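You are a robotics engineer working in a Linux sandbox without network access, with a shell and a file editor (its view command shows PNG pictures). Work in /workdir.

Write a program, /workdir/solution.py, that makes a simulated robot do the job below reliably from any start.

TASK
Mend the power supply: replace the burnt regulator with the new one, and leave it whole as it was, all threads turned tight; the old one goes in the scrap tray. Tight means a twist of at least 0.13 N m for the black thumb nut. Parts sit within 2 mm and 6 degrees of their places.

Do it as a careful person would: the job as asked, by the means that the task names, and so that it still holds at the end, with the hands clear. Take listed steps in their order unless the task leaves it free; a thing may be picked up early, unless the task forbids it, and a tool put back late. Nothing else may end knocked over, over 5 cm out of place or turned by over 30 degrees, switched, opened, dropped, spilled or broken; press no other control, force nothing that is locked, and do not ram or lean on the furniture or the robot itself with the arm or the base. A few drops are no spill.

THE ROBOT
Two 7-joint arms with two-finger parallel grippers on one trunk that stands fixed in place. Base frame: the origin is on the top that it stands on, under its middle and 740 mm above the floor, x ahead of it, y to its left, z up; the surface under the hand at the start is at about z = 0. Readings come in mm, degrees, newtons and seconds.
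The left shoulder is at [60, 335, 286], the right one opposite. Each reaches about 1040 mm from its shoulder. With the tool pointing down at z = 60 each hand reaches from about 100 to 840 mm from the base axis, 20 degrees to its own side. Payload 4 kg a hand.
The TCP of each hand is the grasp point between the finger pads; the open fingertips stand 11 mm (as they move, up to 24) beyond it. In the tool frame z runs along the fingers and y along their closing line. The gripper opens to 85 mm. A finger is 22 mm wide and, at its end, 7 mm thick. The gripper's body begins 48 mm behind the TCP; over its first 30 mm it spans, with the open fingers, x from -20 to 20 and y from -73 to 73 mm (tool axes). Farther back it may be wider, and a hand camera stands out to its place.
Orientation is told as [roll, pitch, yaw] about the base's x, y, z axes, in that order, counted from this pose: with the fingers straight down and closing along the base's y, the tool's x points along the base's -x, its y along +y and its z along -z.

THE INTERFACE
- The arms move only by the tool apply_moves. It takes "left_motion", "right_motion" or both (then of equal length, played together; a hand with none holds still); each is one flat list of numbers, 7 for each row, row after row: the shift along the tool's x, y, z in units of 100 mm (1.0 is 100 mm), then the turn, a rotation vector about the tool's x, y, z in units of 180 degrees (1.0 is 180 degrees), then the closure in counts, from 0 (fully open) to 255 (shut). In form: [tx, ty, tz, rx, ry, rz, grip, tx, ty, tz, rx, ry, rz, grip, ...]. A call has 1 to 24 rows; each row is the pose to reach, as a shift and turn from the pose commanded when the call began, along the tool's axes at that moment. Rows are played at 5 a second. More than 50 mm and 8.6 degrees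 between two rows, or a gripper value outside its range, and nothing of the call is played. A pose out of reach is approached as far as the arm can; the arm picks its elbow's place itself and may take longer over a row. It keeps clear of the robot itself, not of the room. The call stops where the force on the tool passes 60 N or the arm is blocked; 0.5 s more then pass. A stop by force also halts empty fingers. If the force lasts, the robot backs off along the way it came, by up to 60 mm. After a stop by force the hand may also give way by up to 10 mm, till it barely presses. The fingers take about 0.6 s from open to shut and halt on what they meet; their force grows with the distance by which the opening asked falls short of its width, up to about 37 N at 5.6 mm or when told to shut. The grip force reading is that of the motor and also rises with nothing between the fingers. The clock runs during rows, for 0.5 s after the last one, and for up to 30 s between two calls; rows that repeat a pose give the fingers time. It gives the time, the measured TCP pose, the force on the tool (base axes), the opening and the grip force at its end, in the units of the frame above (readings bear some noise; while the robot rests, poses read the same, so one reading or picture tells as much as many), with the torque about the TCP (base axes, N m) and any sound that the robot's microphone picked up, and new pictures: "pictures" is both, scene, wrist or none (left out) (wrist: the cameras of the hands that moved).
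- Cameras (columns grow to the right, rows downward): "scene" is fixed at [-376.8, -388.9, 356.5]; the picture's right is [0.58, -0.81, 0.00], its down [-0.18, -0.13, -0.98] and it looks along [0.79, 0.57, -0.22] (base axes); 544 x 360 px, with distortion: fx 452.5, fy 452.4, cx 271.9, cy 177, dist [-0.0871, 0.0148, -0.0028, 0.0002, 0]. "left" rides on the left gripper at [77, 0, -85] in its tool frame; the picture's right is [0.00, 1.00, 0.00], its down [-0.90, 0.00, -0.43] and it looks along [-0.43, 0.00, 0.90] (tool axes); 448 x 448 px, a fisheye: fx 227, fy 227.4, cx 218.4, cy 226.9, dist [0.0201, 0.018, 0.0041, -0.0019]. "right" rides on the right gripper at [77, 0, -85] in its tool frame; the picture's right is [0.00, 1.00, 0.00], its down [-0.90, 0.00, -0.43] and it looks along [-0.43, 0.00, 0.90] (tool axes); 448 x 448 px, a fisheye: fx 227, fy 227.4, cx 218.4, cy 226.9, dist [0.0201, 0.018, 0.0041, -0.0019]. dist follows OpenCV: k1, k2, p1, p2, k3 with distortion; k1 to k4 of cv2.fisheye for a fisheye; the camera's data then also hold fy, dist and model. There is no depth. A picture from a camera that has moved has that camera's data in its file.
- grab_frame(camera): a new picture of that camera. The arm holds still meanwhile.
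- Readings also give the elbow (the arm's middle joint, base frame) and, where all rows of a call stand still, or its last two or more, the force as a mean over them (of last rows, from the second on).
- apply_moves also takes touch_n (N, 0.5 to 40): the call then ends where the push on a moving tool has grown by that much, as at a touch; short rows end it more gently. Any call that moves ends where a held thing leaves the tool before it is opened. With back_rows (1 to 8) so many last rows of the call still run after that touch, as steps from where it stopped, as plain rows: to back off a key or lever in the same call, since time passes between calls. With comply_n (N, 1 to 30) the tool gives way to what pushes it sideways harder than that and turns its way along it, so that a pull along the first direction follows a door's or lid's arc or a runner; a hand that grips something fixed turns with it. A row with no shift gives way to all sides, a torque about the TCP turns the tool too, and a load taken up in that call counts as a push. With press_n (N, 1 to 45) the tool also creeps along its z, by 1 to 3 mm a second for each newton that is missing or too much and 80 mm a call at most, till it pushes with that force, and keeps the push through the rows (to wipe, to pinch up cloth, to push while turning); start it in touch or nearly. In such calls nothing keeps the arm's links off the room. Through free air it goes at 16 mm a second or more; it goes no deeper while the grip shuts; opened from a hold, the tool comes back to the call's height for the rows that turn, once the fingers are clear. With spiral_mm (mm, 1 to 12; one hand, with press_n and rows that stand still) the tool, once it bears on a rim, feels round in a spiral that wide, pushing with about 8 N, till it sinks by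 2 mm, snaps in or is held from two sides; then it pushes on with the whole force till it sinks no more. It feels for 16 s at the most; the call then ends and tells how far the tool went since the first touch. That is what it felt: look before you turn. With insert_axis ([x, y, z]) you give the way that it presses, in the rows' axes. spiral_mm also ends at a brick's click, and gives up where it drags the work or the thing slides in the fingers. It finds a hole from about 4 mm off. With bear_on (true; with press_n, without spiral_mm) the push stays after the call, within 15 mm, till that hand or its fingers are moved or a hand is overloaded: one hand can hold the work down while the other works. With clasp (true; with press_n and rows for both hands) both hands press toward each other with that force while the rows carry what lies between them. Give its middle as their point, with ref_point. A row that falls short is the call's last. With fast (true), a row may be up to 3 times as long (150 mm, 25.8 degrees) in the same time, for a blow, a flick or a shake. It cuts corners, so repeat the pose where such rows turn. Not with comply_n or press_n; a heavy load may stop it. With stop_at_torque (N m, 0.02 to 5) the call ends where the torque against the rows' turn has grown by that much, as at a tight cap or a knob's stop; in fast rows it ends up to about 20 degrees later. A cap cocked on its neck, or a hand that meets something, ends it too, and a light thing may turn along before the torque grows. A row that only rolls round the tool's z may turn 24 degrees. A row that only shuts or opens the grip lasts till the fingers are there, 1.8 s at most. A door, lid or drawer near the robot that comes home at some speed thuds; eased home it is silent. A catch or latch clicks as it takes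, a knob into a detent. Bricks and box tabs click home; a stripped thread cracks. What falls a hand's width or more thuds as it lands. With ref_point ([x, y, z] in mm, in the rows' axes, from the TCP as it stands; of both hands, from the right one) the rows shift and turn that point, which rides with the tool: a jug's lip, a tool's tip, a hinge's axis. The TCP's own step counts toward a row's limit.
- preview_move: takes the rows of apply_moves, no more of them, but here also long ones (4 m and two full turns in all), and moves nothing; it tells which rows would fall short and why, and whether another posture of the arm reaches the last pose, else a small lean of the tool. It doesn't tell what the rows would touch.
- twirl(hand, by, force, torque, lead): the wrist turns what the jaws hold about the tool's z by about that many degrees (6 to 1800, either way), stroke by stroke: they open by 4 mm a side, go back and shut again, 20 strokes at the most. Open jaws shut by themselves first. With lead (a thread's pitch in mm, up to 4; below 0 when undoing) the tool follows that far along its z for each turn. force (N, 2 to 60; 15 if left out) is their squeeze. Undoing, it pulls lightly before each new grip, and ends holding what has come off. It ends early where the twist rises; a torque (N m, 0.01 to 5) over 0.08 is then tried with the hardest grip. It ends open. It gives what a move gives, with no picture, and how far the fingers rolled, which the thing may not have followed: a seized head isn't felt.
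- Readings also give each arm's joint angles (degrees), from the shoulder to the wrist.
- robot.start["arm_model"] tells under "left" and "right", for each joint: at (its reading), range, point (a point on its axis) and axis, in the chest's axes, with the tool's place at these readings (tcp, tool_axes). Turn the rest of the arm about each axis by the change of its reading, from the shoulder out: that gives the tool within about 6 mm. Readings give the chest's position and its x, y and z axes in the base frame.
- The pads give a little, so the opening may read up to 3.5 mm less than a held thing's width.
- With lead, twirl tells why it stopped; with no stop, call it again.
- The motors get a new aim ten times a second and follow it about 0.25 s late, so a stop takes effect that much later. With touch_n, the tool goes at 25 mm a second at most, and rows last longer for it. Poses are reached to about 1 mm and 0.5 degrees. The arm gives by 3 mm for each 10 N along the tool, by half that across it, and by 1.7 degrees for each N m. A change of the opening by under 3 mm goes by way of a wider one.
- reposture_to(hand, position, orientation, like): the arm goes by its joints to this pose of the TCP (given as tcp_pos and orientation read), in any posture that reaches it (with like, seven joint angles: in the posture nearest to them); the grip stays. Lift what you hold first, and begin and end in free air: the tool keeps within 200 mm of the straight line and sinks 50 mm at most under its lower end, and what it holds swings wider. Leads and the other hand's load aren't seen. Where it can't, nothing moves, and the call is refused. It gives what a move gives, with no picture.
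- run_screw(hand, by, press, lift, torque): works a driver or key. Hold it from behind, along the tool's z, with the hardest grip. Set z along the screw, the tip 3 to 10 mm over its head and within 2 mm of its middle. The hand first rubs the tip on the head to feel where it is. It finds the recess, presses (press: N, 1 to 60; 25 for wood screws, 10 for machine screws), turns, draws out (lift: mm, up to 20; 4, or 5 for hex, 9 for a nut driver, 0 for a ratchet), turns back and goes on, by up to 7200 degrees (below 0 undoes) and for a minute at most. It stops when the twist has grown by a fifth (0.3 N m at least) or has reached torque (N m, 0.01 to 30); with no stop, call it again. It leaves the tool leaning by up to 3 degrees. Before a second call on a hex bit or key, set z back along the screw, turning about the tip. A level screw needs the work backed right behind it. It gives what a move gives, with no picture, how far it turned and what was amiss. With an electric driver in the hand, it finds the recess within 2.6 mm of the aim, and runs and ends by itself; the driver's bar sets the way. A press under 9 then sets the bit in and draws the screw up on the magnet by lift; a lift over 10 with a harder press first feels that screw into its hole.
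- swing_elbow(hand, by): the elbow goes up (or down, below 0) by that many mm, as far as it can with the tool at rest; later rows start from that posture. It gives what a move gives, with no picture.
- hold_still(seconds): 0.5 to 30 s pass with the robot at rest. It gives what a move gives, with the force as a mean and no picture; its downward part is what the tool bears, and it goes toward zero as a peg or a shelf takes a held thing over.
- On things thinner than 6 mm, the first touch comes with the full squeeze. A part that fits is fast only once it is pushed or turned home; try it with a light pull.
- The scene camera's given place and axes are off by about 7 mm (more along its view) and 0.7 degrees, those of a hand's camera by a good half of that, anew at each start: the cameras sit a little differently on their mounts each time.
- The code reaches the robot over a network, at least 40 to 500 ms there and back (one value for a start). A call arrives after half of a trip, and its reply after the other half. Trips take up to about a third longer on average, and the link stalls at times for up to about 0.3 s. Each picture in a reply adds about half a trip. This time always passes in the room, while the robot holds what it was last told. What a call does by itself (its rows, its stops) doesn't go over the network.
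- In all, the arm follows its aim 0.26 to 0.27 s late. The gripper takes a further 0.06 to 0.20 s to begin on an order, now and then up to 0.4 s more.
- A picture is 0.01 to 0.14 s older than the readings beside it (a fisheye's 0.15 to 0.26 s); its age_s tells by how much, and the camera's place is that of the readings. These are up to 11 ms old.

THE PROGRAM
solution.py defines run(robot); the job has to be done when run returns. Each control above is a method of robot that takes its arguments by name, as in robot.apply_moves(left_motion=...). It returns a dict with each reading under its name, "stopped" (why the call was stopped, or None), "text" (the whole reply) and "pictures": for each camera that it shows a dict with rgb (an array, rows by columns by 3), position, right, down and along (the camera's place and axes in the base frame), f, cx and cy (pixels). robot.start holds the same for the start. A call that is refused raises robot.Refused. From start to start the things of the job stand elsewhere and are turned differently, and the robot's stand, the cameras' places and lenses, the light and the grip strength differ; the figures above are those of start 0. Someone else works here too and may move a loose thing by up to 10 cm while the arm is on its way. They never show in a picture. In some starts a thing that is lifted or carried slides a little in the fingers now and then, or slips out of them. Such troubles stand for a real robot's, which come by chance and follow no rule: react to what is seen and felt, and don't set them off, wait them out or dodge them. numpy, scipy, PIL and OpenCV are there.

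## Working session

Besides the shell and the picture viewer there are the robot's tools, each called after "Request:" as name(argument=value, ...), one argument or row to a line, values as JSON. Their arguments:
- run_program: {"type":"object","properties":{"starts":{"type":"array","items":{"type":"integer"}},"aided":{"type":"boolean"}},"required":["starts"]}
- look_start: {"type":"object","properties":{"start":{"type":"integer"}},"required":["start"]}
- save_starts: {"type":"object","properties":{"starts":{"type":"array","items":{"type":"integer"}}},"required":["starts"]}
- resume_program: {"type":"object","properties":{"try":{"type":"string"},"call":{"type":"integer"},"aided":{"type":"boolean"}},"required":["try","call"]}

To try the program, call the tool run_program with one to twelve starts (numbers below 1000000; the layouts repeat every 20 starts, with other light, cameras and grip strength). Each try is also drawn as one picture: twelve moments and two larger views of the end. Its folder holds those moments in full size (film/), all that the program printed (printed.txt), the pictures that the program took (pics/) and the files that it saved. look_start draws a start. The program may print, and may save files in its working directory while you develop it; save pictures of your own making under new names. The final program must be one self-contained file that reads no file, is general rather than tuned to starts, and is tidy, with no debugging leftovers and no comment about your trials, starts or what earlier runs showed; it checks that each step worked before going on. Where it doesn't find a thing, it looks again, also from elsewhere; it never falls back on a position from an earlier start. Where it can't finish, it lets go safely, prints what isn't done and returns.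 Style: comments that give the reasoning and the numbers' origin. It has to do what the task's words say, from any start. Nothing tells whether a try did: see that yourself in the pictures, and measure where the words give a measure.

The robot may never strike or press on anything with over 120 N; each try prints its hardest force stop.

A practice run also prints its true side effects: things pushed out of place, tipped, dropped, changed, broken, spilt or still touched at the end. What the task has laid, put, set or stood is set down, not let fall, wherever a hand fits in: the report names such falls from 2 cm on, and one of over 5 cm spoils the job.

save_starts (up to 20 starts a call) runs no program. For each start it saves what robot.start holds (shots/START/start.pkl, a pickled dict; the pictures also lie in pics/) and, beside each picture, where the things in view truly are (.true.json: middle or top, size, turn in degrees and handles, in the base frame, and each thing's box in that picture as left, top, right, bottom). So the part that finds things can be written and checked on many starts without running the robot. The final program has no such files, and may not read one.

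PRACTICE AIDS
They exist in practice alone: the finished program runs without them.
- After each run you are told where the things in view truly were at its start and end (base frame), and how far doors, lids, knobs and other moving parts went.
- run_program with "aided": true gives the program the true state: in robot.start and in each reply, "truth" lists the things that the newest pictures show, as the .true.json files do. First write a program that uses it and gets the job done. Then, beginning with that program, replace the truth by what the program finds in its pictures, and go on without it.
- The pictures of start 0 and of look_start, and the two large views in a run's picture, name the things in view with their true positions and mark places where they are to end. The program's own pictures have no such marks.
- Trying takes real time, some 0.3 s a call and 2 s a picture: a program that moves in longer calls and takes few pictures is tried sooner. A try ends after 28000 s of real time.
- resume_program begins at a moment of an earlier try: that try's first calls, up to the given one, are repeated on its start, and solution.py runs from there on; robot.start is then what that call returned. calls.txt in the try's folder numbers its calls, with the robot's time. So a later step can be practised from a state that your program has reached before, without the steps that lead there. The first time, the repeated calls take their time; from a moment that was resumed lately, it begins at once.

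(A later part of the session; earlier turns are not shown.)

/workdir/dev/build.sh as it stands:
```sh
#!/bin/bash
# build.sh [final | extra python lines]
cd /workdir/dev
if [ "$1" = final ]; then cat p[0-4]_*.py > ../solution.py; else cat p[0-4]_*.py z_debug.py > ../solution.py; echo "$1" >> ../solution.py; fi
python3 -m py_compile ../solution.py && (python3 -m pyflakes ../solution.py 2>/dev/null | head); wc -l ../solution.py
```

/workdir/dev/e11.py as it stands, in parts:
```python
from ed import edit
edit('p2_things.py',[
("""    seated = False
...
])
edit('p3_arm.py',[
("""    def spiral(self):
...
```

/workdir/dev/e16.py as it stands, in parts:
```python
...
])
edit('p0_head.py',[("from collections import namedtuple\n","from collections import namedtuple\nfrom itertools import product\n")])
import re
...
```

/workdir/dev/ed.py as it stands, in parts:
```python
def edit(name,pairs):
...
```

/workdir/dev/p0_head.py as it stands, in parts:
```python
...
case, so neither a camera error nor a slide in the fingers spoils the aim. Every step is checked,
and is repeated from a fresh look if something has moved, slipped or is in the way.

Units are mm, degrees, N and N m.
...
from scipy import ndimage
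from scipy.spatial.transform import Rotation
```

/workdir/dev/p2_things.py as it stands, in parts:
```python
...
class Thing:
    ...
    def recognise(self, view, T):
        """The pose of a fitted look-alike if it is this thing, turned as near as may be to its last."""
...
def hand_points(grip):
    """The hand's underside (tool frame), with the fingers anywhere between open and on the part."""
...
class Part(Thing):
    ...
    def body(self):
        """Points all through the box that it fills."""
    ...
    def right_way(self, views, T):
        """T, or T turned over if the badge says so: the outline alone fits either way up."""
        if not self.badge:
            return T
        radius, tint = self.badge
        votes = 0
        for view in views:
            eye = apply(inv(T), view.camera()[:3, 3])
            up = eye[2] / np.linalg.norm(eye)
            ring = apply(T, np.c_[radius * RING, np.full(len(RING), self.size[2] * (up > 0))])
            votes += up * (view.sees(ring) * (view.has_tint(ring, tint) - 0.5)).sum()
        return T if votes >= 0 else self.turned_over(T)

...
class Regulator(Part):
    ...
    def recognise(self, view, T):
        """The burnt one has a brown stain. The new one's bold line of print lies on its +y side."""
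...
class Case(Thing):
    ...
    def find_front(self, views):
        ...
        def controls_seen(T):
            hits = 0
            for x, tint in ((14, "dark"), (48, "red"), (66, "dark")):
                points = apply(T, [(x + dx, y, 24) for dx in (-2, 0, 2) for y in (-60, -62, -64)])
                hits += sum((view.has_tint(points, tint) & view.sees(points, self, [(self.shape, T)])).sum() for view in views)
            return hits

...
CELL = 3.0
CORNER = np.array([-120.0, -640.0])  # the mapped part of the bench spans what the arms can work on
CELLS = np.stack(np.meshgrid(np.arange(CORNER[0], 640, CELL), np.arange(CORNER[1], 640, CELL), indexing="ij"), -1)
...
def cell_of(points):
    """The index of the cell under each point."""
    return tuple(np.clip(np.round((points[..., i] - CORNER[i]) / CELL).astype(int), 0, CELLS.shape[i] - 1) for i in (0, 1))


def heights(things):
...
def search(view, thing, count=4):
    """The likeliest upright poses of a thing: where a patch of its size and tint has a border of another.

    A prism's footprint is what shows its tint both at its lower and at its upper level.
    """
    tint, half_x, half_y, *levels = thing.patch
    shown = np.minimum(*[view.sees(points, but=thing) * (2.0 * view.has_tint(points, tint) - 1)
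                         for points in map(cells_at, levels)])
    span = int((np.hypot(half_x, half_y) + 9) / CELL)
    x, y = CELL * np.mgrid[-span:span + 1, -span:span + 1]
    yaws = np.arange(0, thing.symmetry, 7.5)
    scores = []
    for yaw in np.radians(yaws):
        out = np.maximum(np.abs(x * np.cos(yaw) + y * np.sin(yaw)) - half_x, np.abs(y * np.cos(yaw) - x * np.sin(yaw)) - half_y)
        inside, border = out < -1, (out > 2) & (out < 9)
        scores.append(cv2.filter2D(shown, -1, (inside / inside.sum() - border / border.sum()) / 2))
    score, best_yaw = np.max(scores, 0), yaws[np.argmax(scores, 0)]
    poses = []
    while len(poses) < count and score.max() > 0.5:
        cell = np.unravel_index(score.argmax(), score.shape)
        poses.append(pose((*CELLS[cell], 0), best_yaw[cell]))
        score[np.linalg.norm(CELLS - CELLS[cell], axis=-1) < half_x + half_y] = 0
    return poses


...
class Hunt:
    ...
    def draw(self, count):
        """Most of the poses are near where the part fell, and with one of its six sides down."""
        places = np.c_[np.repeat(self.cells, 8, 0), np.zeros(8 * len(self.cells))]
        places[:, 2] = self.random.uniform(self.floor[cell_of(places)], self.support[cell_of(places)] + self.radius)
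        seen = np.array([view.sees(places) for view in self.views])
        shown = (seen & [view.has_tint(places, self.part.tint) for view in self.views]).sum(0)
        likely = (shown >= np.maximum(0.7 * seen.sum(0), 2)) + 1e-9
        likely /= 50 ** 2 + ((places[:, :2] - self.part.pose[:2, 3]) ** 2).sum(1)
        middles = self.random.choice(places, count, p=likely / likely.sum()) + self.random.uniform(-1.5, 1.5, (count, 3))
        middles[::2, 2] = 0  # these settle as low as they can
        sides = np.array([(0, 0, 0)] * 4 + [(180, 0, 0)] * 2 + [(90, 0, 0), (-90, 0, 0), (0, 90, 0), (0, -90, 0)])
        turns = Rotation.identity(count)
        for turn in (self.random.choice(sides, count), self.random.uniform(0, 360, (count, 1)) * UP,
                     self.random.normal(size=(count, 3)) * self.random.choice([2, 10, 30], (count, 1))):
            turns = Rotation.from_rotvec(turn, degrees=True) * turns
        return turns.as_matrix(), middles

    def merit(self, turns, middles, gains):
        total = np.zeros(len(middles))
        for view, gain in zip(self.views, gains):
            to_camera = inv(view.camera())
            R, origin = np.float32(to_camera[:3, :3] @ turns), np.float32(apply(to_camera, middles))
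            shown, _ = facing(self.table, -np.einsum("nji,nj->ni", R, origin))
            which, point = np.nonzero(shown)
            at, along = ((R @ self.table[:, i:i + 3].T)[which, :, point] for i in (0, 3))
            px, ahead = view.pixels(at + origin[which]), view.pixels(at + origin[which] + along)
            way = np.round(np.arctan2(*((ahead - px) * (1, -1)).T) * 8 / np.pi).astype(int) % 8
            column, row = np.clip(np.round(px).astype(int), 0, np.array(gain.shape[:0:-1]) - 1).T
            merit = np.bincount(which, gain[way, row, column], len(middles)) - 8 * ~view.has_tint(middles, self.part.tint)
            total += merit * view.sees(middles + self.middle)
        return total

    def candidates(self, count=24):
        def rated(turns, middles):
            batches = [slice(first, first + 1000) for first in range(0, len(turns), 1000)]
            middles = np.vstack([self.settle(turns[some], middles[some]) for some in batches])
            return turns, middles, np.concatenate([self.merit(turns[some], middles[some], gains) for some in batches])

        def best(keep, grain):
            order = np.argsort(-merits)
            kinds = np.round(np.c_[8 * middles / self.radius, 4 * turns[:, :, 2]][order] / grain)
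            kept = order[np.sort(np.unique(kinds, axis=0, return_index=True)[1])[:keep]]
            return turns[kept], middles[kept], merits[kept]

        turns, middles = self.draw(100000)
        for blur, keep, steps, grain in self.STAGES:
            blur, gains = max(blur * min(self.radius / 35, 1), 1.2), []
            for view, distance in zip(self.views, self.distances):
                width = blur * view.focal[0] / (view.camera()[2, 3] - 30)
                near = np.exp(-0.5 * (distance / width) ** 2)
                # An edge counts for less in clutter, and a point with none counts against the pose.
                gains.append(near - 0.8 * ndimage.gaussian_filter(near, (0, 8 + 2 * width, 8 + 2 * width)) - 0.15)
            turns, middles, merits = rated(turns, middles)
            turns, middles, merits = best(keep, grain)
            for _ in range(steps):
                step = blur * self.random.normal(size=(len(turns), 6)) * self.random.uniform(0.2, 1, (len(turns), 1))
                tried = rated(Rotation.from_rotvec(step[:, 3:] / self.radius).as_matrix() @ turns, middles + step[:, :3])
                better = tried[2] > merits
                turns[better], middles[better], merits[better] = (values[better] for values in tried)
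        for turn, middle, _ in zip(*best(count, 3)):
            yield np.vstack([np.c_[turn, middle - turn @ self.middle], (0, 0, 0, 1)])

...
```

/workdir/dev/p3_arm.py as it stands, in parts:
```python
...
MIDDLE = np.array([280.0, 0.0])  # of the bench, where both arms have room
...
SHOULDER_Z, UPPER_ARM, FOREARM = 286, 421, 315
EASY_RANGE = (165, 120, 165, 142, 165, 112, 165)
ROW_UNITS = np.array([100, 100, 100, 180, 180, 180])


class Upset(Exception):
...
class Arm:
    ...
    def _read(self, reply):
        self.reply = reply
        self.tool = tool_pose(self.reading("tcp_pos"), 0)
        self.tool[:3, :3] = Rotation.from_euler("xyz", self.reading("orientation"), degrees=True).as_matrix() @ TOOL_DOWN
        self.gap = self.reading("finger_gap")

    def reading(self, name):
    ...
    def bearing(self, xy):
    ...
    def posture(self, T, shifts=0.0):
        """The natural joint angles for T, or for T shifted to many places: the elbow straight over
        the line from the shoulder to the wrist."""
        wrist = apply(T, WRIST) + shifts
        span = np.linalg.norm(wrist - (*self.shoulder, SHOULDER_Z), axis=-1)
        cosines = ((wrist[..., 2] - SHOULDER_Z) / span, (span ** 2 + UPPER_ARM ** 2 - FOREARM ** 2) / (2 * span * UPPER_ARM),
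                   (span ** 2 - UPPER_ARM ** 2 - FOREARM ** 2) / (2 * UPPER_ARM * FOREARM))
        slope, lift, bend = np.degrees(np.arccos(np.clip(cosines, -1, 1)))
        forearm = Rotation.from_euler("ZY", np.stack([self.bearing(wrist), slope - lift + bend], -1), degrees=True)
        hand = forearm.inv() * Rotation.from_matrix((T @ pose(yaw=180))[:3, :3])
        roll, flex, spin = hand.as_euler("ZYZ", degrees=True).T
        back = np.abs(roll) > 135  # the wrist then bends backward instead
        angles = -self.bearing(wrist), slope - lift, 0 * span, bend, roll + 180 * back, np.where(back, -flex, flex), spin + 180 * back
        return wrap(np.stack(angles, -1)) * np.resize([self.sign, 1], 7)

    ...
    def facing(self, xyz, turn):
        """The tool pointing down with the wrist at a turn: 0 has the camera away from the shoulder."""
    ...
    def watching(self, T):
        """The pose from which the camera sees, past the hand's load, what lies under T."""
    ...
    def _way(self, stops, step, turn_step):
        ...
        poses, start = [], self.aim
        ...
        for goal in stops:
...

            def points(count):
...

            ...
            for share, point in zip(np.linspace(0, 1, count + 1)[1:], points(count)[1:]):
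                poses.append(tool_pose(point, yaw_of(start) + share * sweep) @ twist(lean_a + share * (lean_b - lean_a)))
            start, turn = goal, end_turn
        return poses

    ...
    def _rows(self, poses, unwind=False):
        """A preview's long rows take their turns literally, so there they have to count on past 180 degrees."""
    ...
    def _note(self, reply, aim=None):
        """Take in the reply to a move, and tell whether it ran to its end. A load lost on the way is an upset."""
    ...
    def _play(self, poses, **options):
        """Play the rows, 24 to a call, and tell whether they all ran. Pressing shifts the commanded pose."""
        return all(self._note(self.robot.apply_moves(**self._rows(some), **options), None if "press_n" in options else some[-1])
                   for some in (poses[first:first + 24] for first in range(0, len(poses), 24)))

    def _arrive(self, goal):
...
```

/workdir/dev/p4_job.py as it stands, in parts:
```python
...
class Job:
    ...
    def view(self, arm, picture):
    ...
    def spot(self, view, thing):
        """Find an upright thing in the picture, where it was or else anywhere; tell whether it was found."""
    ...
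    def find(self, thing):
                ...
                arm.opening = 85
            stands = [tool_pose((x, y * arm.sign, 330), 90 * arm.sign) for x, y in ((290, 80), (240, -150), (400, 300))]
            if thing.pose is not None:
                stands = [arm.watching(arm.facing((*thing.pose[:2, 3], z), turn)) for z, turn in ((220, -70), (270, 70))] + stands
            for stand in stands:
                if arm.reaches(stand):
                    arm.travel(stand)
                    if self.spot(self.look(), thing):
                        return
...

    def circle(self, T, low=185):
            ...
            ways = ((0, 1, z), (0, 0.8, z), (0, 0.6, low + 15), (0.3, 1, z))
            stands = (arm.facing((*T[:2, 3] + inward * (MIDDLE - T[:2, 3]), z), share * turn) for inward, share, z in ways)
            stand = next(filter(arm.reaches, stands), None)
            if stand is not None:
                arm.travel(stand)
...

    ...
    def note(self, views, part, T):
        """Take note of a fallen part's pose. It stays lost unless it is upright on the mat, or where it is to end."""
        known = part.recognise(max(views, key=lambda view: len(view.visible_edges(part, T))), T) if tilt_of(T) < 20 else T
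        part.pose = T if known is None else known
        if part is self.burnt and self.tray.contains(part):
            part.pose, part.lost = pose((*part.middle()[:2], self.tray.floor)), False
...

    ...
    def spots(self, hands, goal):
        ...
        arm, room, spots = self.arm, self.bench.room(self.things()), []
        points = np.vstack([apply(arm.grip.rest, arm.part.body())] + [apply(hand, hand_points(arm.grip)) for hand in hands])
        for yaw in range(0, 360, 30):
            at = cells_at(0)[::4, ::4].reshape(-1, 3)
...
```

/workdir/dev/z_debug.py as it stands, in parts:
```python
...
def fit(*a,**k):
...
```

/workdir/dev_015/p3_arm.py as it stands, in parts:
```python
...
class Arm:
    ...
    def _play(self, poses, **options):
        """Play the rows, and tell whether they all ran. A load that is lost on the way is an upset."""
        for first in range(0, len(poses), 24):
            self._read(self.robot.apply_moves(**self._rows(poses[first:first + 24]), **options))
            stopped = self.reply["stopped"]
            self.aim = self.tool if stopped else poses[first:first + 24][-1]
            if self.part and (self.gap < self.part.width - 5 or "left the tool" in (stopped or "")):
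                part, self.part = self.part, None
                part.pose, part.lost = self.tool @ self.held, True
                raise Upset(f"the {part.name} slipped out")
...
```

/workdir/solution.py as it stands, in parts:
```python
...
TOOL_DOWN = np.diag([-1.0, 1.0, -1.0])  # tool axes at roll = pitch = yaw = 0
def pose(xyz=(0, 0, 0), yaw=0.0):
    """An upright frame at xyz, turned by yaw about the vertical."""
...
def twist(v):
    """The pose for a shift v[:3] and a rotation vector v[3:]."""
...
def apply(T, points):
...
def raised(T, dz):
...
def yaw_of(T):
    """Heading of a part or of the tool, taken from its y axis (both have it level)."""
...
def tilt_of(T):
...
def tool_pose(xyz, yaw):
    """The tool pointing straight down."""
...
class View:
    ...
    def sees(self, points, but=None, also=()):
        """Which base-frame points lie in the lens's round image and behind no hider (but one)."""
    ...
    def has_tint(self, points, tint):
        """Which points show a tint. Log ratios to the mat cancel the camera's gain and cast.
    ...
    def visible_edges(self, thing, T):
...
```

```bash
cd /workdir/dev; cat -n p4_job.py | sed -n 340,720p
```

```text
   340	            arm.travel(over())
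   341	        if not part.lost:
   342	            self.sight(thing)
   343	        before = goal()
   344	        with self.trying(before):
   345	            arm.descend(over())
   346	        if not part.lost and not (self.track(self.look(), thing) and np.abs(untwist(inv(before) @ goal())).max() < 6):
   347	            raise Upset(f"the {thing.name} has moved")
   348	        with self.trying(goal()):
   349	            arm.align(over(), tolerance=min(1.5, (arm.opening - grip.width) / 10))
   350	            arm.descend(goal())
   351	
   352	    def take_hold(self, part, held):
   353	        self.arm.part, self.arm.held = part, held
   354	        part.pose, part.seated, part.lost = None, False, False
   355	        self.case.rebuild()
   356	
   357	    def pick(self, part, goals=()):
   358	        grip = self.choose_grip(part, goals)
   359	        arm = self.arm
   360	        if not arm.calibrated:
   361	            self.calibrate(self.case if part.seated or part.lost else part)
   362	        self.reach_round(part, grip)
   363	        goal = self.pose_of(part) @ grip.pose
   364	        with self.trying(goal):
   365	            arm.align(goal, tolerance=0.6 if part.seated or isinstance(part, Nut) else 1.2)
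   366	            arm.close(gently=True)
   367	        miss = untwist(inv(goal) @ arm.tool)
   368	        self.take_hold(part, inv(grip.pose @ twist(miss * [1, 0, 1, 0, 1, 0])))  # the pads centre and square it
   369	
   370	    def bring(self, part, goals):
   371	        """Carry a part to above the handiest of its goal poses, and return that one. What one arm
   372	        or one grip cannot do alone goes by way of a spot on the bench."""
   373	        if self.arm.part is not part:
   374	            self.pick(part, goals)
   375	        arm = self.arm
   376	        arm.rise()
   377	        route = arm.grip.plain and self.handiest([(arm.grip, [goal @ inv(arm.held)]) for goal in goals])
   378	        if not route:
   379	            self.set_aside(goals[0] if arm.grip.plain else None)
   380	            raise Upset(f"the {part.name} needs another grip")
   381	        arm.travel(arm.watching(route[1][0]))
   382	        return route[1][0] @ arm.held
   383	
   384	    def release(self, T):
   385	        """Let go of the held part, which stands at T, and draw the hand straight up."""
   386	        arm = self.arm
   387	        part, arm.part = arm.part, None
   388	        part.pose = T
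   389	        arm.open()
   390	        arm.rise()
   391	
   392	    def set_down(self, goal):
   393	        arm, part = self.arm, self.arm.part
   394	        with self.trying(goal @ inv(arm.held)):
   395	            arm.descend(raised(goal, 12 if arm.grip.plain else 20) @ inv(arm.held))
   396	            if not arm.feel(raised(goal, -10) @ inv(arm.held)):
   397	                raise Upset(f"nothing bears the {part.name}")
   398	        if not arm.grip.plain:
   399	            part.lost = True
   400	            self.release(arm.tool @ arm.held)
   401	            raise Upset(f"the {part.name} needs another look")
   402	        self.release(upright(arm.tool @ arm.held, goal[2, 3]))
   403	        self.sight(part)
   404	
   405	    def set_aside(self, goal=None):
   406	        arm = self.arm
   407	        arm.rise()
   408	        spot = self.free_spot(goal)
   409	        for _ in range(3):  # the picture from above the spot may show that it is no longer free
   410	            with self.trying(spot @ inv(arm.held)):
   411	                arm.travel(spot @ inv(arm.held))
   412	            self.measure(self.look())
   413	            if self.bench.room(self.things())(apply(spot, arm.part.body())).min() >= 9:
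   414	                return self.set_down(spot)
   415	            spot = self.free_spot(goal)
   416	        raise Upset("the spots on the bench were taken")
   417	
   418	    # ---- the nuts ----
   419	
   420	    def longest_stroke(self, nut):
   421	        """Half of the longest turn that the wrist can make over a nut's stud."""
   422	        place = (self.case.seat_of(nut) @ nut.plain_grips()[0].pose)[:3, 3]
   423	        for arm in self.free_arms():
   424	            self.use(arm)
   425	            for half in (130, 100, 70, 45):
   426	                if arm.reaches(arm.facing(place, -half), arm.facing(place, half)):
   427	                    return half
   428	        raise Failed(f"the wrist cannot turn the {nut.name}")
   429	
   430	    def nut_grip(self, nut, turn, risen):
   431	        """The tool's pose, in the frame of a nut's seat, when the nut has risen so far on its stud."""
   432	        seat = self.case.seat_of(nut)
   433	        return inv(seat) @ self.arm.facing((seat @ pose((0, 0, risen)) @ nut.plain_grips()[0].pose)[:3, 3], turn)
   434	
   435	    def on_thread(self):
   436	        """Pull at the gripped nut until it holds the hand back, or has come up by more than its play.
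   437	        The arm gives 3 mm for 10 N and the pads give too, so the commanded rise alone proves nothing."""
   438	        arm, level = self.arm, self.arm.tool[2, 3]
   439	        for _ in range(6):
   440	            if arm.pull(2) > 2.5:
   441	                break
   442	            if arm.tool[2, 3] > level + 4.5:
   443	                return False
   444	        return True
   445	
   446	    def caught(self, nut):
   447	        """Whether the held nut has caught its thread; if so, it is left there."""
   448	        arm = self.arm
   449	        if apart(arm.tool @ arm.held, self.case.seat_of(nut)) < 8 and self.on_thread():
   450	            nut.seated, nut.risen, arm.part = True, THREAD - PITCH / 2, None
   451	            self.case.rebuild()
   452	            arm.open()
   453	        return nut.seated
   454	
   455	    def unscrew(self, nut):
   456	        half = self.longest_stroke(nut)
   457	        arm = self.arm
   458	        if not arm.calibrated:
   459	            self.calibrate(self.case)
   460	        lead = PITCH * 2 * half / 360
   461	        self.reach_round(nut, Grip(self.nut_grip(nut, -half, nut.risen), nut.holds[0].width))
   462	        for _ in range(int(2 * THREAD / lead)):
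   463	            arm.align(self.case.seat_of(nut) @ self.nut_grip(nut, -half, nut.risen), tolerance=1.0)
   464	            arm.close()
   465	            if not arm.roll(2 * half, rise=lead):
   466	                arm.open()
   467	                raise Upset("the hand was stopped")
   468	            nut.risen = min(nut.risen + lead, THREAD)
   469	            level = arm.aim[2, 3]
   470	            if not self.on_thread():
   471	                return self.take_hold(nut, inv(nut.plain_grips()[0].pose))
   472	            arm.open()
   473	            arm.roll(-2 * half, rise=level - arm.aim[2, 3])
   474	        raise Failed(f"the {nut.name} does not come off")
   475	
   476	    def start_thread(self, nut):
   477	        """Set a nut on its stud and turn it until the thread holds it; only then may the fingers open."""
   478	        if self.arm.part is not nut or not self.arm.grip.plain:
   479	            self.bring(nut, [self.case.seat_of(nut) @ pose(yaw=yaw) for yaw in range(0, 360, 45)])
   480	        arm, half = self.arm, self.longest_stroke(nut)
   481	        turned = upright(self.case.seat_of(nut) @ self.nut_grip(nut, half, 0) @ arm.held)
   482	        self.aim_over_seat(nut, yaw_of(turned) - yaw_of(self.case.pose))
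   483	        if not arm.feel(raised(arm.aim, -nut.lead - 6)):
   484	            raise Upset("the nut did not meet its stud")
   485	        if nut.tries:
   486	            arm.press(feel_round=True)
   487	        nut.tries += 1
   488	        arm.roll(-2 * half, press_n=5, stop_at_torque=TIGHT)
   489	        if not self.caught(nut):
   490	            if nut.tries % 3 == 0:  # it may be upside down, or sit crooked in the fingers
   491	                self.set_aside()
   492	                nut.lost = True
   493	            raise Upset("the thread did not catch")
   494	        return half
   495	
   496	    def fasten(self, nut):
   497	        if nut.seated:
   498	            half = self.longest_stroke(nut)
   499	            self.reach_round(nut, Grip(self.nut_grip(nut, half, nut.risen), nut.holds[0].width))
   500	        else:
   501	            half = self.start_thread(nut)
   502	        arm, lead = self.arm, PITCH * 2 * half / 360
   503	        for _ in range(int(2 * THREAD / lead)):
   504	            self.regrip(nut, half)
   505	            seated = not arm.roll(-2 * half, rise=-min(lead, nut.risen), stop_at_torque=0.1)
   506	            nut.risen = max(nut.risen - lead, 0)
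   507	            arm.open()
   508	            if seated:
   509	                # The last twist goes slowly, so that the late stop does not overstrain the thread.
   510	                self.regrip(nut, 30)
   511	                tight = not arm.roll(-70, step=3, stop_at_torque=TIGHT)
   512	                arm.roll(-20, step=3)  # the reading chatters; this is safe, as the pads slip at 0.3 N m
   513	                arm.open()
   514	                if tight:
   515	                    return self.check_nut(nut)
   516	        raise Failed(f"the {nut.name} does not get tight")
   517	
   518	    def regrip(self, nut, turn):
   519	        arm = self.arm
   520	        goal = self.case.seat_of(nut) @ self.nut_grip(nut, turn, nut.risen)
   521	        arm.roll(turn - arm.turn_at(arm.aim), rise=goal[2, 3] - arm.aim[2, 3])
   522	        arm.align(goal, tolerance=1.0)
   523	        arm.close()
   524	
   525	    def check_nut(self, nut):
   526	        """A nut that binds before it is down on the cover is cross-threaded."""
   527	        self.arm.rise()
   528	        view = self.sight(self.case)
   529	        del view.hiders[self.case]
   530	        seat = self.case.seat_of(nut)
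   531	        found = max((fit([view], nut, raised(seat, dz), (0.3, 0.3, 5, 0, 0, 0)) for dz in (0, 2, 4)), key=lambda found: found.score)
   532	        if found.pose[2, 3] - seat[2, 3] > 2.5:
   533	            raise Failed(f"the {nut.name} binds before it is down")
   534	
   535	    # ---- the steps ----
   536	
   537	    def survey(self):
   538	        def seen_at_start(thing):
   539	            return any(self.spot(self.view(arm, self.robot.start["pictures"][arm.side]), thing) for arm in self.arms)
   540	
   541	        def effort(arm):
   542	            """Most of the work is at the case, so that counts most."""
   543	            return sum((3 if thing is self.case else 1) * arm.strain(thing.pose[:2, 3]) for thing in self.things())
   544	
   545	        if self.arm is None:
   546	            if seen_at_start(self.case):
   547	                seen_at_start(self.new)
   548	                seen_at_start(self.tray)
   549	            self.use(min(self.arms, key=effort))
   550	        if self.case.pose is None:
   551	            self.find(self.case)
   552	        self.use(min(self.arms, key=effort))
   553	        views = self.calibrate(self.case)
   554	        self.case.find_front(views)
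   555	        for thing in (self.new, self.tray):
   556	            if not any(self.spot(view, thing) for view in views):
   557	                self.find(thing)
   558	
   559	    def recover(self):
   560	        """Find what has fallen, and if it lies askew, take it to a free spot and turn it toward upright."""
   561	        if self.arm:
   562	            self.arm.straighten()
   563	        for part in self.parts:
   564	            if part.lost:
   565	                self.locate(part)
   566	            if part.lost:
   567	                self.pick(part)
   568	                if not (isinstance(part, Nut) and self.caught(part)):
   569	                    self.set_aside()
   570	
   571	    def take_off(self, part):
   572	        if part.seated and isinstance(part, Nut):
   573	            self.unscrew(part)
   574	        elif part.seated:
   575	            self.pick(part)
   576	        if self.arm.part:
   577	            self.set_aside()
   578	
   579	    def scrap(self):
   580	        part, tray = self.burnt, self.tray
   581	        if not tray.contains(part):
   582	            goal = self.bring(part, [tray.pose @ pose((0, 0, tray.floor), yaw) for yaw in range(0, 360, 45)])
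   583	            self.measure(self.sight(tray))
   584	            self.set_down(pose((*tray.pose[:2, 3], tray.floor), yaw_of(goal)))
   585	
   586	    def aim_over_seat(self, part, yaw=0.0):
   587	        """Bring the held part to just above its guides, measuring it and the case in the same pictures."""
   588	        arm = self.arm
   589	
   590	        def over_seat(clearance):
   591	            return self.case.seat_of(part) @ pose((0, 0, part.lead + clearance), yaw) @ inv(arm.held)
   592	
   593	        arm.travel(arm.watching(over_seat(0)))
   594	        self.measure(self.sight(self.case))
   595	        arm.align(arm.above(over_seat(0)), tolerance=1.5)
   596	        arm.descend(over_seat(9))
   597	        view = self.look()
   598	        if not part.stand_off:
   599	            self.track(view, self.case)
   600	        self.measure(view)
   601	        arm.align(over_seat(3))
   602	
   603	    def install(self, part):
   604	        if part.seated:
   605	            return
   606	        self.bring(part, [self.case.seat_of(part)])
   607	        arm = self.arm
   608	        self.aim_over_seat(part)
   609	        arm.feel(raised(arm.aim, -part.lead - 7))
   610	        for pushes in range(4):  # a plain push, then a spiral for each of the cover's two sets of guides
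   611	            self.measure(self.look(), SLID)
   612	            if (arm.tool @ arm.held)[2, 3] < part.seat[2] + min(part.lead / 2, 4):
   613	                break
   614	            if pushes == 3:
   615	                raise Upset(f"the {part.name} does not go home")
   616	            arm.press(feel_round=pushes > 0)
   617	        part.lost = True  # until it has been seen to sit
   618	        self.release(arm.tool @ arm.held)
   619	        if not self.sits([self.look()], part):
   620	            raise Upset(f"the {part.name} does not sit right")
   621	
   622	    def let_go(self):
   623	        """Leave the bench safe: set down what is held, and lift the hand clear."""
   624	        arm = self.arm
   625	        if arm.part:
   626	            try:
   627	                self.set_aside()
   628	            except (Upset, Failed, self.robot.Refused):
   629	                if arm.part:
   630	                    arm.feel(raised(arm.aim, -(arm.tool @ arm.held)[2, 3] - 5), step=4)
   631	                    self.release(arm.tool @ arm.held)
   632	        if arm.opening == 0:
   633	            arm.open()
   634	        arm.rise(280)
   635	
   636	
   637	def run(robot):
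   638	    job = Job(robot)
   639	    to_do = list(job.steps())
   640	    try:
   641	        while to_do:
   642	            job.attempt(*to_do[0][1:])
   643	            del to_do[0]
   644	        print("Done: the new regulator is in, the supply is closed, and the burnt one is in the scrap tray.")
   645	    except (Failed, robot.Refused) as trouble:
   646	        print(f"Stopped: {trouble}. Not done: {'; '.join(name for name, *_ in to_do)}.")
   647	    try:
   648	        job.let_go()
   649	    except (Upset, Failed, robot.Refused) as trouble:
   650	        print(f"The hand is not clear: {trouble}.")
```

```bash
cd /workdir/dev; cp -r /workdir/dev /workdir/dev_029 2>/dev/null; cat > e30.py <<'EOF'
from ed import edit
edit('p0_head.py',[
('''and is repeated from a fresh look if something has moved, slipped or is in the way.
''','''and is repeated from a fresh look if something has moved, slipped or is in the way. A part that has
fallen is searched for from all round, picked up as it lies, and turned upright on a free spot.
'''),
('''from scipy.spatial.transform import Rotation
''','''from scipy.spatial.transform import Rotation

'''),
])
edit('p2_things.py',[
('''                hits += sum((view.has_tint(points, tint) & view.sees(points, self, [(self.shape, T)])).sum() for view in views)
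''','''                for view in views:
                    hits += (view.has_tint(points, tint) & view.sees(points, self, [(self.shape, T)])).sum()
'''),
('''    return tuple(np.clip(np.round((points[..., i] - CORNER[i]) / CELL).astype(int), 0, CELLS.shape[i] - 1) for i in (0, 1))
''','''    return tuple(np.clip(np.round((points[..., i] - CORNER[i]) / CELL).astype(int), 0, CELLS.shape[i] - 1)
                 for i in (0, 1))
'''),
('''        out = np.maximum(np.abs(x * np.cos(yaw) + y * np.sin(yaw)) - half_x, np.abs(y * np.cos(yaw) - x * np.sin(yaw)) - half_y)
''','''        c, s = np.cos(yaw), np.sin(yaw)
        out = np.maximum(np.abs(x * c + y * s) - half_x, np.abs(y * c - x * s) - half_y)
'''),
('''        middles = self.random.choice(places, count, p=likely / likely.sum()) + self.random.uniform(-1.5, 1.5, (count, 3))
''','''        middles = self.random.choice(places, count, p=likely / likely.sum())
        middles += self.random.uniform(-CELL / 2, CELL / 2, (count, 3))
'''),
('''            merit = np.bincount(which, gain[way, row, column], len(middles)) - 8 * ~view.has_tint(middles, self.part.tint)
            total += merit * view.sees(middles + self.middle)
''','''            merit = np.bincount(which, gain[way, row, column], len(middles))
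            total += (merit - 8 * ~view.has_tint(middles, self.part.tint)) * view.sees(middles + self.middle)
'''),
('''                tried = rated(Rotation.from_rotvec(step[:, 3:] / self.radius).as_matrix() @ turns, middles + step[:, :3])
''','''                nudges = Rotation.from_rotvec(step[:, 3:] / self.radius).as_matrix()
                tried = rated(nudges @ turns, middles + step[:, :3])
'''),
])
edit('p3_arm.py',[
('''EASY_RANGE = (165, 120, 165, 142, 165, 112, 165)
ROW_UNITS = np.array([100, 100, 100, 180, 180, 180])
''','''EASY_RANGE = (165, 120, 165, 142, 165, 112, 165)

ROW_UNITS = np.array([100, 100, 100, 180, 180, 180])  # what 1.0 stands for in a row of apply_moves
'''),
('''        self.tool = tool_pose(self.reading("tcp_pos"), 0)
        self.tool[:3, :3] = Rotation.from_euler("xyz", self.reading("orientation"), degrees=True).as_matrix() @ TOOL_DOWN
''','''        turned = Rotation.from_euler("xyz", self.reading("orientation"), degrees=True)
        self.tool = pose(self.reading("tcp_pos"))
        self.tool[:3, :3] = turned.as_matrix() @ TOOL_DOWN
'''),
('''        cosines = ((wrist[..., 2] - SHOULDER_Z) / span, (span ** 2 + UPPER_ARM ** 2 - FOREARM ** 2) / (2 * span * UPPER_ARM),
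''','''        cosines = ((wrist[..., 2] - SHOULDER_Z) / span,
                   (span ** 2 + UPPER_ARM ** 2 - FOREARM ** 2) / (2 * span * UPPER_ARM),
'''),
('''        angles = -self.bearing(wrist), slope - lift, 0 * span, bend, roll + 180 * back, np.where(back, -flex, flex), spin + 180 * back
''','''        angles = (-self.bearing(wrist), slope - lift, 0 * span, bend,
                  roll + 180 * back, np.where(back, -flex, flex), spin + 180 * back)
'''),
('''                poses.append(tool_pose(point, yaw_of(start) + share * sweep) @ twist(lean_a + share * (lean_b - lean_a)))
''','''                lean = lean_a + share * (lean_b - lean_a)
                poses.append(tool_pose(point, yaw_of(start) + share * sweep) @ twist(lean))
'''),
('''        return all(self._note(self.robot.apply_moves(**self._rows(some), **options), None if "press_n" in options else some[-1])
                   for some in (poses[first:first + 24] for first in range(0, len(poses), 24)))
''','''        for first in range(0, len(poses), 24):
            some = poses[first:first + 24]
            reply = self.robot.apply_moves(**self._rows(some), **options)
            if not self._note(reply, None if "press_n" in options else some[-1]):
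                return False
        return True
'''),
])
edit('p4_job.py',[
('''            stands = [tool_pose((x, y * arm.sign, 330), 90 * arm.sign) for x, y in ((290, 80), (240, -150), (400, 300))]
            if thing.pose is not None:
                stands = [arm.watching(arm.facing((*thing.pose[:2, 3], z), turn)) for z, turn in ((220, -70), (270, 70))] + stands
''','''            stands = [arm.watching(arm.facing((*thing.pose[:2, 3], z), turn))
                      for z, turn in ((220, -70), (270, 70)) if thing.pose is not None]
            stands += [tool_pose((x, y * arm.sign, 330), 90 * arm.sign)
                       for x, y in ((290, 80), (240, -150), (400, 300))]
'''),
('''            stands = (arm.facing((*T[:2, 3] + inward * (MIDDLE - T[:2, 3]), z), share * turn) for inward, share, z in ways)
''','''            stands = (arm.facing((*T[:2, 3] + inward * (MIDDLE - T[:2, 3]), z), share * turn)
                      for inward, share, z in ways)
'''),
('''        """Take note of a fallen part's pose. It stays lost unless it is upright on the mat, or where it is to end."""
        known = part.recognise(max(views, key=lambda view: len(view.visible_edges(part, T))), T) if tilt_of(T) < 20 else T
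''','''        """Take note of a fallen part's pose. It stays lost unless it is upright on the mat, or where it is to end."""
        clearest = max(views, key=lambda view: len(view.visible_edges(part, T)))
        known = part.recognise(clearest, T) if tilt_of(T) < 20 else T
'''),
('''        points = np.vstack([apply(arm.grip.rest, arm.part.body())] + [apply(hand, hand_points(arm.grip)) for hand in hands])
''','''        points = np.vstack([apply(arm.grip.rest, arm.part.body()),
                            *(apply(hand, hand_points(arm.grip)) for hand in hands)])
'''),
('''        found = max((fit([view], nut, raised(seat, dz), (0.3, 0.3, 5, 0, 0, 0)) for dz in (0, 2, 4)), key=lambda found: found.score)
''','''        found = max((fit([view], nut, raised(seat, dz), (0.3, 0.3, 5, 0, 0, 0)) for dz in (0, 2, 4)),
                    key=lambda found: found.score)
'''),
])
EOF
python3 e30.py; awk 'length>120{print FILENAME":"FNR": "$0}' p[0-4]_*.py; ./build.sh final; sed -n 15,30p ../solution.py; cat z_debug.py
```

```text
1886 ../solution.py
from contextlib import contextmanager, suppress
from itertools import product

import cv2
import numpy as np
from scipy import ndimage
from scipy.spatial.transform import Rotation

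# --------------------------------------------------------------------------
# Poses: 4x4 matrices, mm and degrees
# --------------------------------------------------------------------------

TOOL_DOWN = np.diag([-1.0, 1.0, -1.0])  # tool axes at roll = pitch = yaw = 0


def pose(xyz=(0, 0, 0), yaw=0.0):


# ======================= development only =======================
import builtins, pickle, time, os, traceback
_log=open('log.txt','w'); _elb=open('elbow.txt','w'); _S=dict(n=0,t=0,truth=[],pic=None,t0=time.time(),base=0)
def log(*a): builtins.print(f"[{_S['n']} {_S['t']:.0f}]",*a,file=_log); _log.flush()
def print(*a): builtins.print(f"[{_S['n']}]",*a); log('PRINT',*a)
def P(T): return None if T is None else ' '.join(f'{v:.1f}' for v in np.r_[T[:3,3],yaw_of(T),tilt_of(T)])
class Spy:
    def __init__(s,r): s._r=r; s.start=r.start; s.Refused=r.Refused
    def __getattr__(s,name):
        f=getattr(s._r,name)
        def g(**k):
            _S['n']+=1
            if name=='apply_moves' and _S.get('inject'):
                r=_S['inject'](s,k)
                if r: return r
            try: r=f(**k)
            except s.Refused as e: log('REFUSED',name,e); raise
            _S['t']=r.get('t',_S['t'])
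            if name=='grab_frame': _S['truth']=r.get('truth',[])
            if name=='preview_move' and 'every row' not in r['text']: log('  preview',r['text'][:170])
            if name in("apply_moves","reposture_to"):
                sd=k.get('hand') or ('left' if 'left_motion' in k else 'right'); builtins.print(_S['n'],name[0],sd[0],*r[sd+'_tcp_pos'],*r[sd+'_orientation'],*r[sd+'_elbow'],*r[sd+'_joint angles'],file=_elb); _elb.flush()
            if name=="reposture_to": log("  REPOSTURE",r[sd+'_elbow'],r[sd+'_joint angles'],r['stopped'])
            if name=='apply_moves':
                side='left' if 'left_motion' in k else 'right'; o={a:b for a,b in k.items() if not a.endswith('motion')}
                extra=[l for l in r['text'].split('\n') if not l.startswith(('left','right','chest','t:','stopped'))]
                if r['stopped'] or extra or 'spiral_mm' in o or 'stop_at_torque' in o:
                    log('  move',o,r[side+'_tcp_pos'],r[side+'_orientation'],'F',r[side+'_ft_force'],'T',r[side+'_torque'],'gap',r[side+'_finger_gap'],(r['stopped'] or '')[:75],*extra)
            return r
        return g
_NAMES={'power supply':'power supply case','new regulator':'regulator','cover':'supply cover','fan':'cooling fan','first nut':'black thumb nut','second nut':'black thumb nut'}
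def tru(thing,T):
    c=[t for t in _S['truth'] if t['name']==_NAMES.get(thing.name,thing.name) and 'centre' in t]
    if not c or T is None: return ''
    t=min(c,key=lambda t:np.hypot(*(T[:2,3]-t['centre'][:2]))); xy=np.array(t['centre'][:2])
    if thing.name=='power supply': xy=xy+6*np.array([-np.sin(np.radians(t['yaw'])),np.cos(np.radians(t['yaw']))])
    return f"TRUE {xy.round(1)} z{t['foot_top_z'][0]} y{t['yaw']} t{t['tilt']}"
def _wrap(cls,name,after):
    f=getattr(cls,name)
    def g(s,*a,**k):
        r=f(s,*a,**k); after(s,r,*a,**k); return r
    setattr(cls,name,g)
_bf=best_fit; _fit=fit
def fit(*a,**k):
    r=_fit(*a,**k); _S['raw']=r; return r
def best_fit(*a,**k):
    r=_bf(*a,**k); _S['fit']=r; return r
_wrap(Job,'track',lambda s,r,v,t: t.pose is not None and not t.lost and log(' track',t.name,r,f"{_S['fit'].score:.2f}" if 'fit' in _S else '',P(t.pose),tru(t,t.pose)))
_sp=Job.spot
def _spot(s,v,t):
    before=t.pose; r=_sp(s,v,t)
    if not r or before is None or apart(before,t.pose)>8: log(' spot',t.name,r,P(t.pose),tru(t,t.pose))
    return r
Job.spot=_spot
_wrap(Job,'measure',lambda s,r,v,*a: log(' measure',s.arm.part.name,f"{_S['fit'].score:.2f}",'held',s.arm.held[:3,3].round(1),P(s.arm.tool@s.arm.held),tru(s.arm.part,s.arm.tool@s.arm.held)))
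_wrap(Job,'calibrate',lambda s,r,t: log(' calibrated',s.arm.side,s.arm.mount.round(2),P(t.pose),[round(fit([v],t,t.pose,reaches=(2,)).score,2) for v in r]))
_wrap(Job,'free_spot',lambda s,r,g: log(' free_spot',P(r)))
_wrap(Job,'take_hold',lambda s,r,p,g: log(' hold',p.name,s.arm.side,P(s.arm.tool),'turn',round(s.arm.turn_at(s.arm.tool)),'held',s.arm.held[:3,3].round(1),'gap',s.arm.gap,'F',s.arm.reading('ft_force')))
_wrap(Job,'longest_stroke',lambda s,r,n: log(' stroke',r))
_wrap(Job,'check_nut',lambda s,r,n: log(' check_nut'))
_wrap(Arm,'pull',lambda s,r,d: log('  pull',round(r,1),s.reading('tcp_pos'),s.reading('ft_force')))
_wrap(Arm,'park',lambda s,r: log(' parked',s.side))
def _tr(part):
    return ' | '.join(f"{t['centre']} t{t['tilt']} y{t['yaw']}" for t in _S['truth'] if t['name']==_NAMES.get(part.name,part.name) and 'centre' in t)
def _mid(p,T): return apply(T,(0,0,p.size[2]/2)).round(1)
_wrap(Hunt,'result',lambda s,r: log(' hunt',s.part.name,len(s.views),r and f"{r.score:.2f} n{r.count} {_mid(s.part,r.pose)} t{tilt_of(r.pose):.0f}",'TRUE',_tr(s.part)))
_wrap(Job,'note',lambda s,r,v,p,T: log(' note',p.name,'askew' if p.lost else 'standing',P(p.pose)))
def _G(g,T):
    t=T@g.pose; return f"w{g.width} plain {g.plain} rest {tilt_of(g.rest):.0f} tool {P(t)} z-of-x {t[2,0]:.2f} z-of-y {t[2,1]:.2f}"
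_wrap(Job,'choose_grip',lambda s,r,p,g: log(' grip',p.name,s.arm.side,_G(r,s.pose_of(p))))
_wrap(Job,'sits',lambda s,r,v,p,**k: log(' sits',p.name,r,P(s.case.pose),f"{_S['raw'].score:.2f}",untwist(inv(s.case.seat_of(p))@_S['raw'].pose).round(1),tru(p,s.case.seat_of(p))))
_lk=Job.look
def _look(s):
    v=_lk(s); a=s.arm
    with open('looks.pkl','ab') as f: pickle.dump(dict(n=_S['n'],side=a.side,tool=a.tool,gap=a.gap,mount=a.mount.copy(),mat=a.mat,part=a.part and a.part.name,held=a.held,calibrated=a.calibrated,
        things={t.name:(t.pose,getattr(t,'seated',None),t.lost) for t in (s.case,s.tray,*s.parts)},truth=_S['truth']),f)
    return v
Job.look=_look
def _dump(job,name):
    r=job.robot; job.robot=None
    for a in job.arms: a.robot=None; rep=a.reply; a.reply={k:v for k,v in rep.items() if k!='pictures'}
    def flat(o): return {k:v for k,v in o.__dict__.items() if k not in('shape','parts','part')}
    d=dict(n=_S['n'],arms=[{**flat(a),'grip':a.grip and tuple(a.grip)} for a in job.arms],part=[job.parts.index(a.part) if a.part else None for a in job.arms],arm=job.arms.index(job.arm) if job.arm else None,
           things=[flat(t) for t in (job.case,job.tray,*job.parts)],bare=np.packbits(job.bench.bare))
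    pickle.dump(d,open(name,'wb')); job.robot=r
    for a in job.arms: a.robot=r
def _load(job,name):
    d=pickle.load(open(name,'rb')); _S['n']=d['n']
    for a,x,p in zip(job.arms,d['arms'],d['part']):
        a.__dict__.update(x); a.grip=a.grip and Grip(*a.grip); a.robot=job.robot; a.part=None if p is None else job.parts[p]
    job.arm=job.arms[d['arm']]
    for t,x in zip((job.case,job.tray,*job.parts),d['things']): t.__dict__.update(x)
    job.case.rebuild(); job.bench.bare=np.unpackbits(d['bare'])[:job.bench.bare.size].reshape(job.bench.bare.shape).astype(bool)
_steps=Job.steps
def steps(s):
    all_=list(_steps(s))
    _S['job']=s
    if RESUME: _load(s,RESUME[0])
    out=[]
    for i,(name,f,a) in enumerate(all_):
        if (RESUME and i<RESUME[1]) or i>LAST: continue
        def g(*a,i=i,name=name,f=f):
            log(f'STEP {i}',name,f'real {time.time()-_S["t0"]:.0f}'); _dump(s,f'state_{_S["n"]}_{i}.pkl'); return (HOOK.get(i) or f)(*((s,) if HOOK.get(i) else ()),*a)
        out.append((name,g,a))
    return out
Job.steps=steps
def plan_drop(mode,value):
    """let go when the load passes a height over its seat / a distance from its seat / after a time"""
    def inject(spy,k):
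        job=_S['job']; a=job.arm; key=a.side+'_motion'
        if not a.part or key not in k or 'press_n' in k or a.opening: return
        rows=np.reshape(k[key],(-1,7)); Ts=[a.aim@a.held]+[a.aim@twist(r[:6]*ROW_UNITS)@a.held for r in rows]; seat=job.case.seat_of(a.part)
        q=[(T[2,3] if apart(T,seat)<6 else np.nan) if mode=='height' else apart(T,seat) for T in Ts]
        if mode=='rows':
            q=_S.get('rows',0)+np.arange(len(rows)+1); _S['rows']=q[-1]
        hit=[i for i in range(len(rows)) if (q[i]-value)*(q[i+1]-value)<0]
        if not hit: return
        i=hit[0]; rows=rows[:i+3].copy(); rows[max(i-1,0)+1 if i else 0:,6]=round((85-a.grip.width-12)*3); _S['inject']=None
        spy._r.apply_moves(**{key:[float(x) for x in rows.ravel()]}); _S['n']+=1
        r=spy._r.apply_moves(**{key:[0,0,0,0,0,0,255]}); _S['t']=r['t']; log('DROPPED',a.part.name,mode,round(value),P(Ts[i+1]))
        return {**r,'stopped':'the held thing left the tool'}
    _S['inject']=inject; _S['rows']=0
RESUME=None; LAST=99; HOOK={}
_run=run
def run(robot):
    try: _run(Spy(robot))
    except Exception: log(traceback.format_exc()); raise
    log('END real',round(time.time()-_S['t0']))
```

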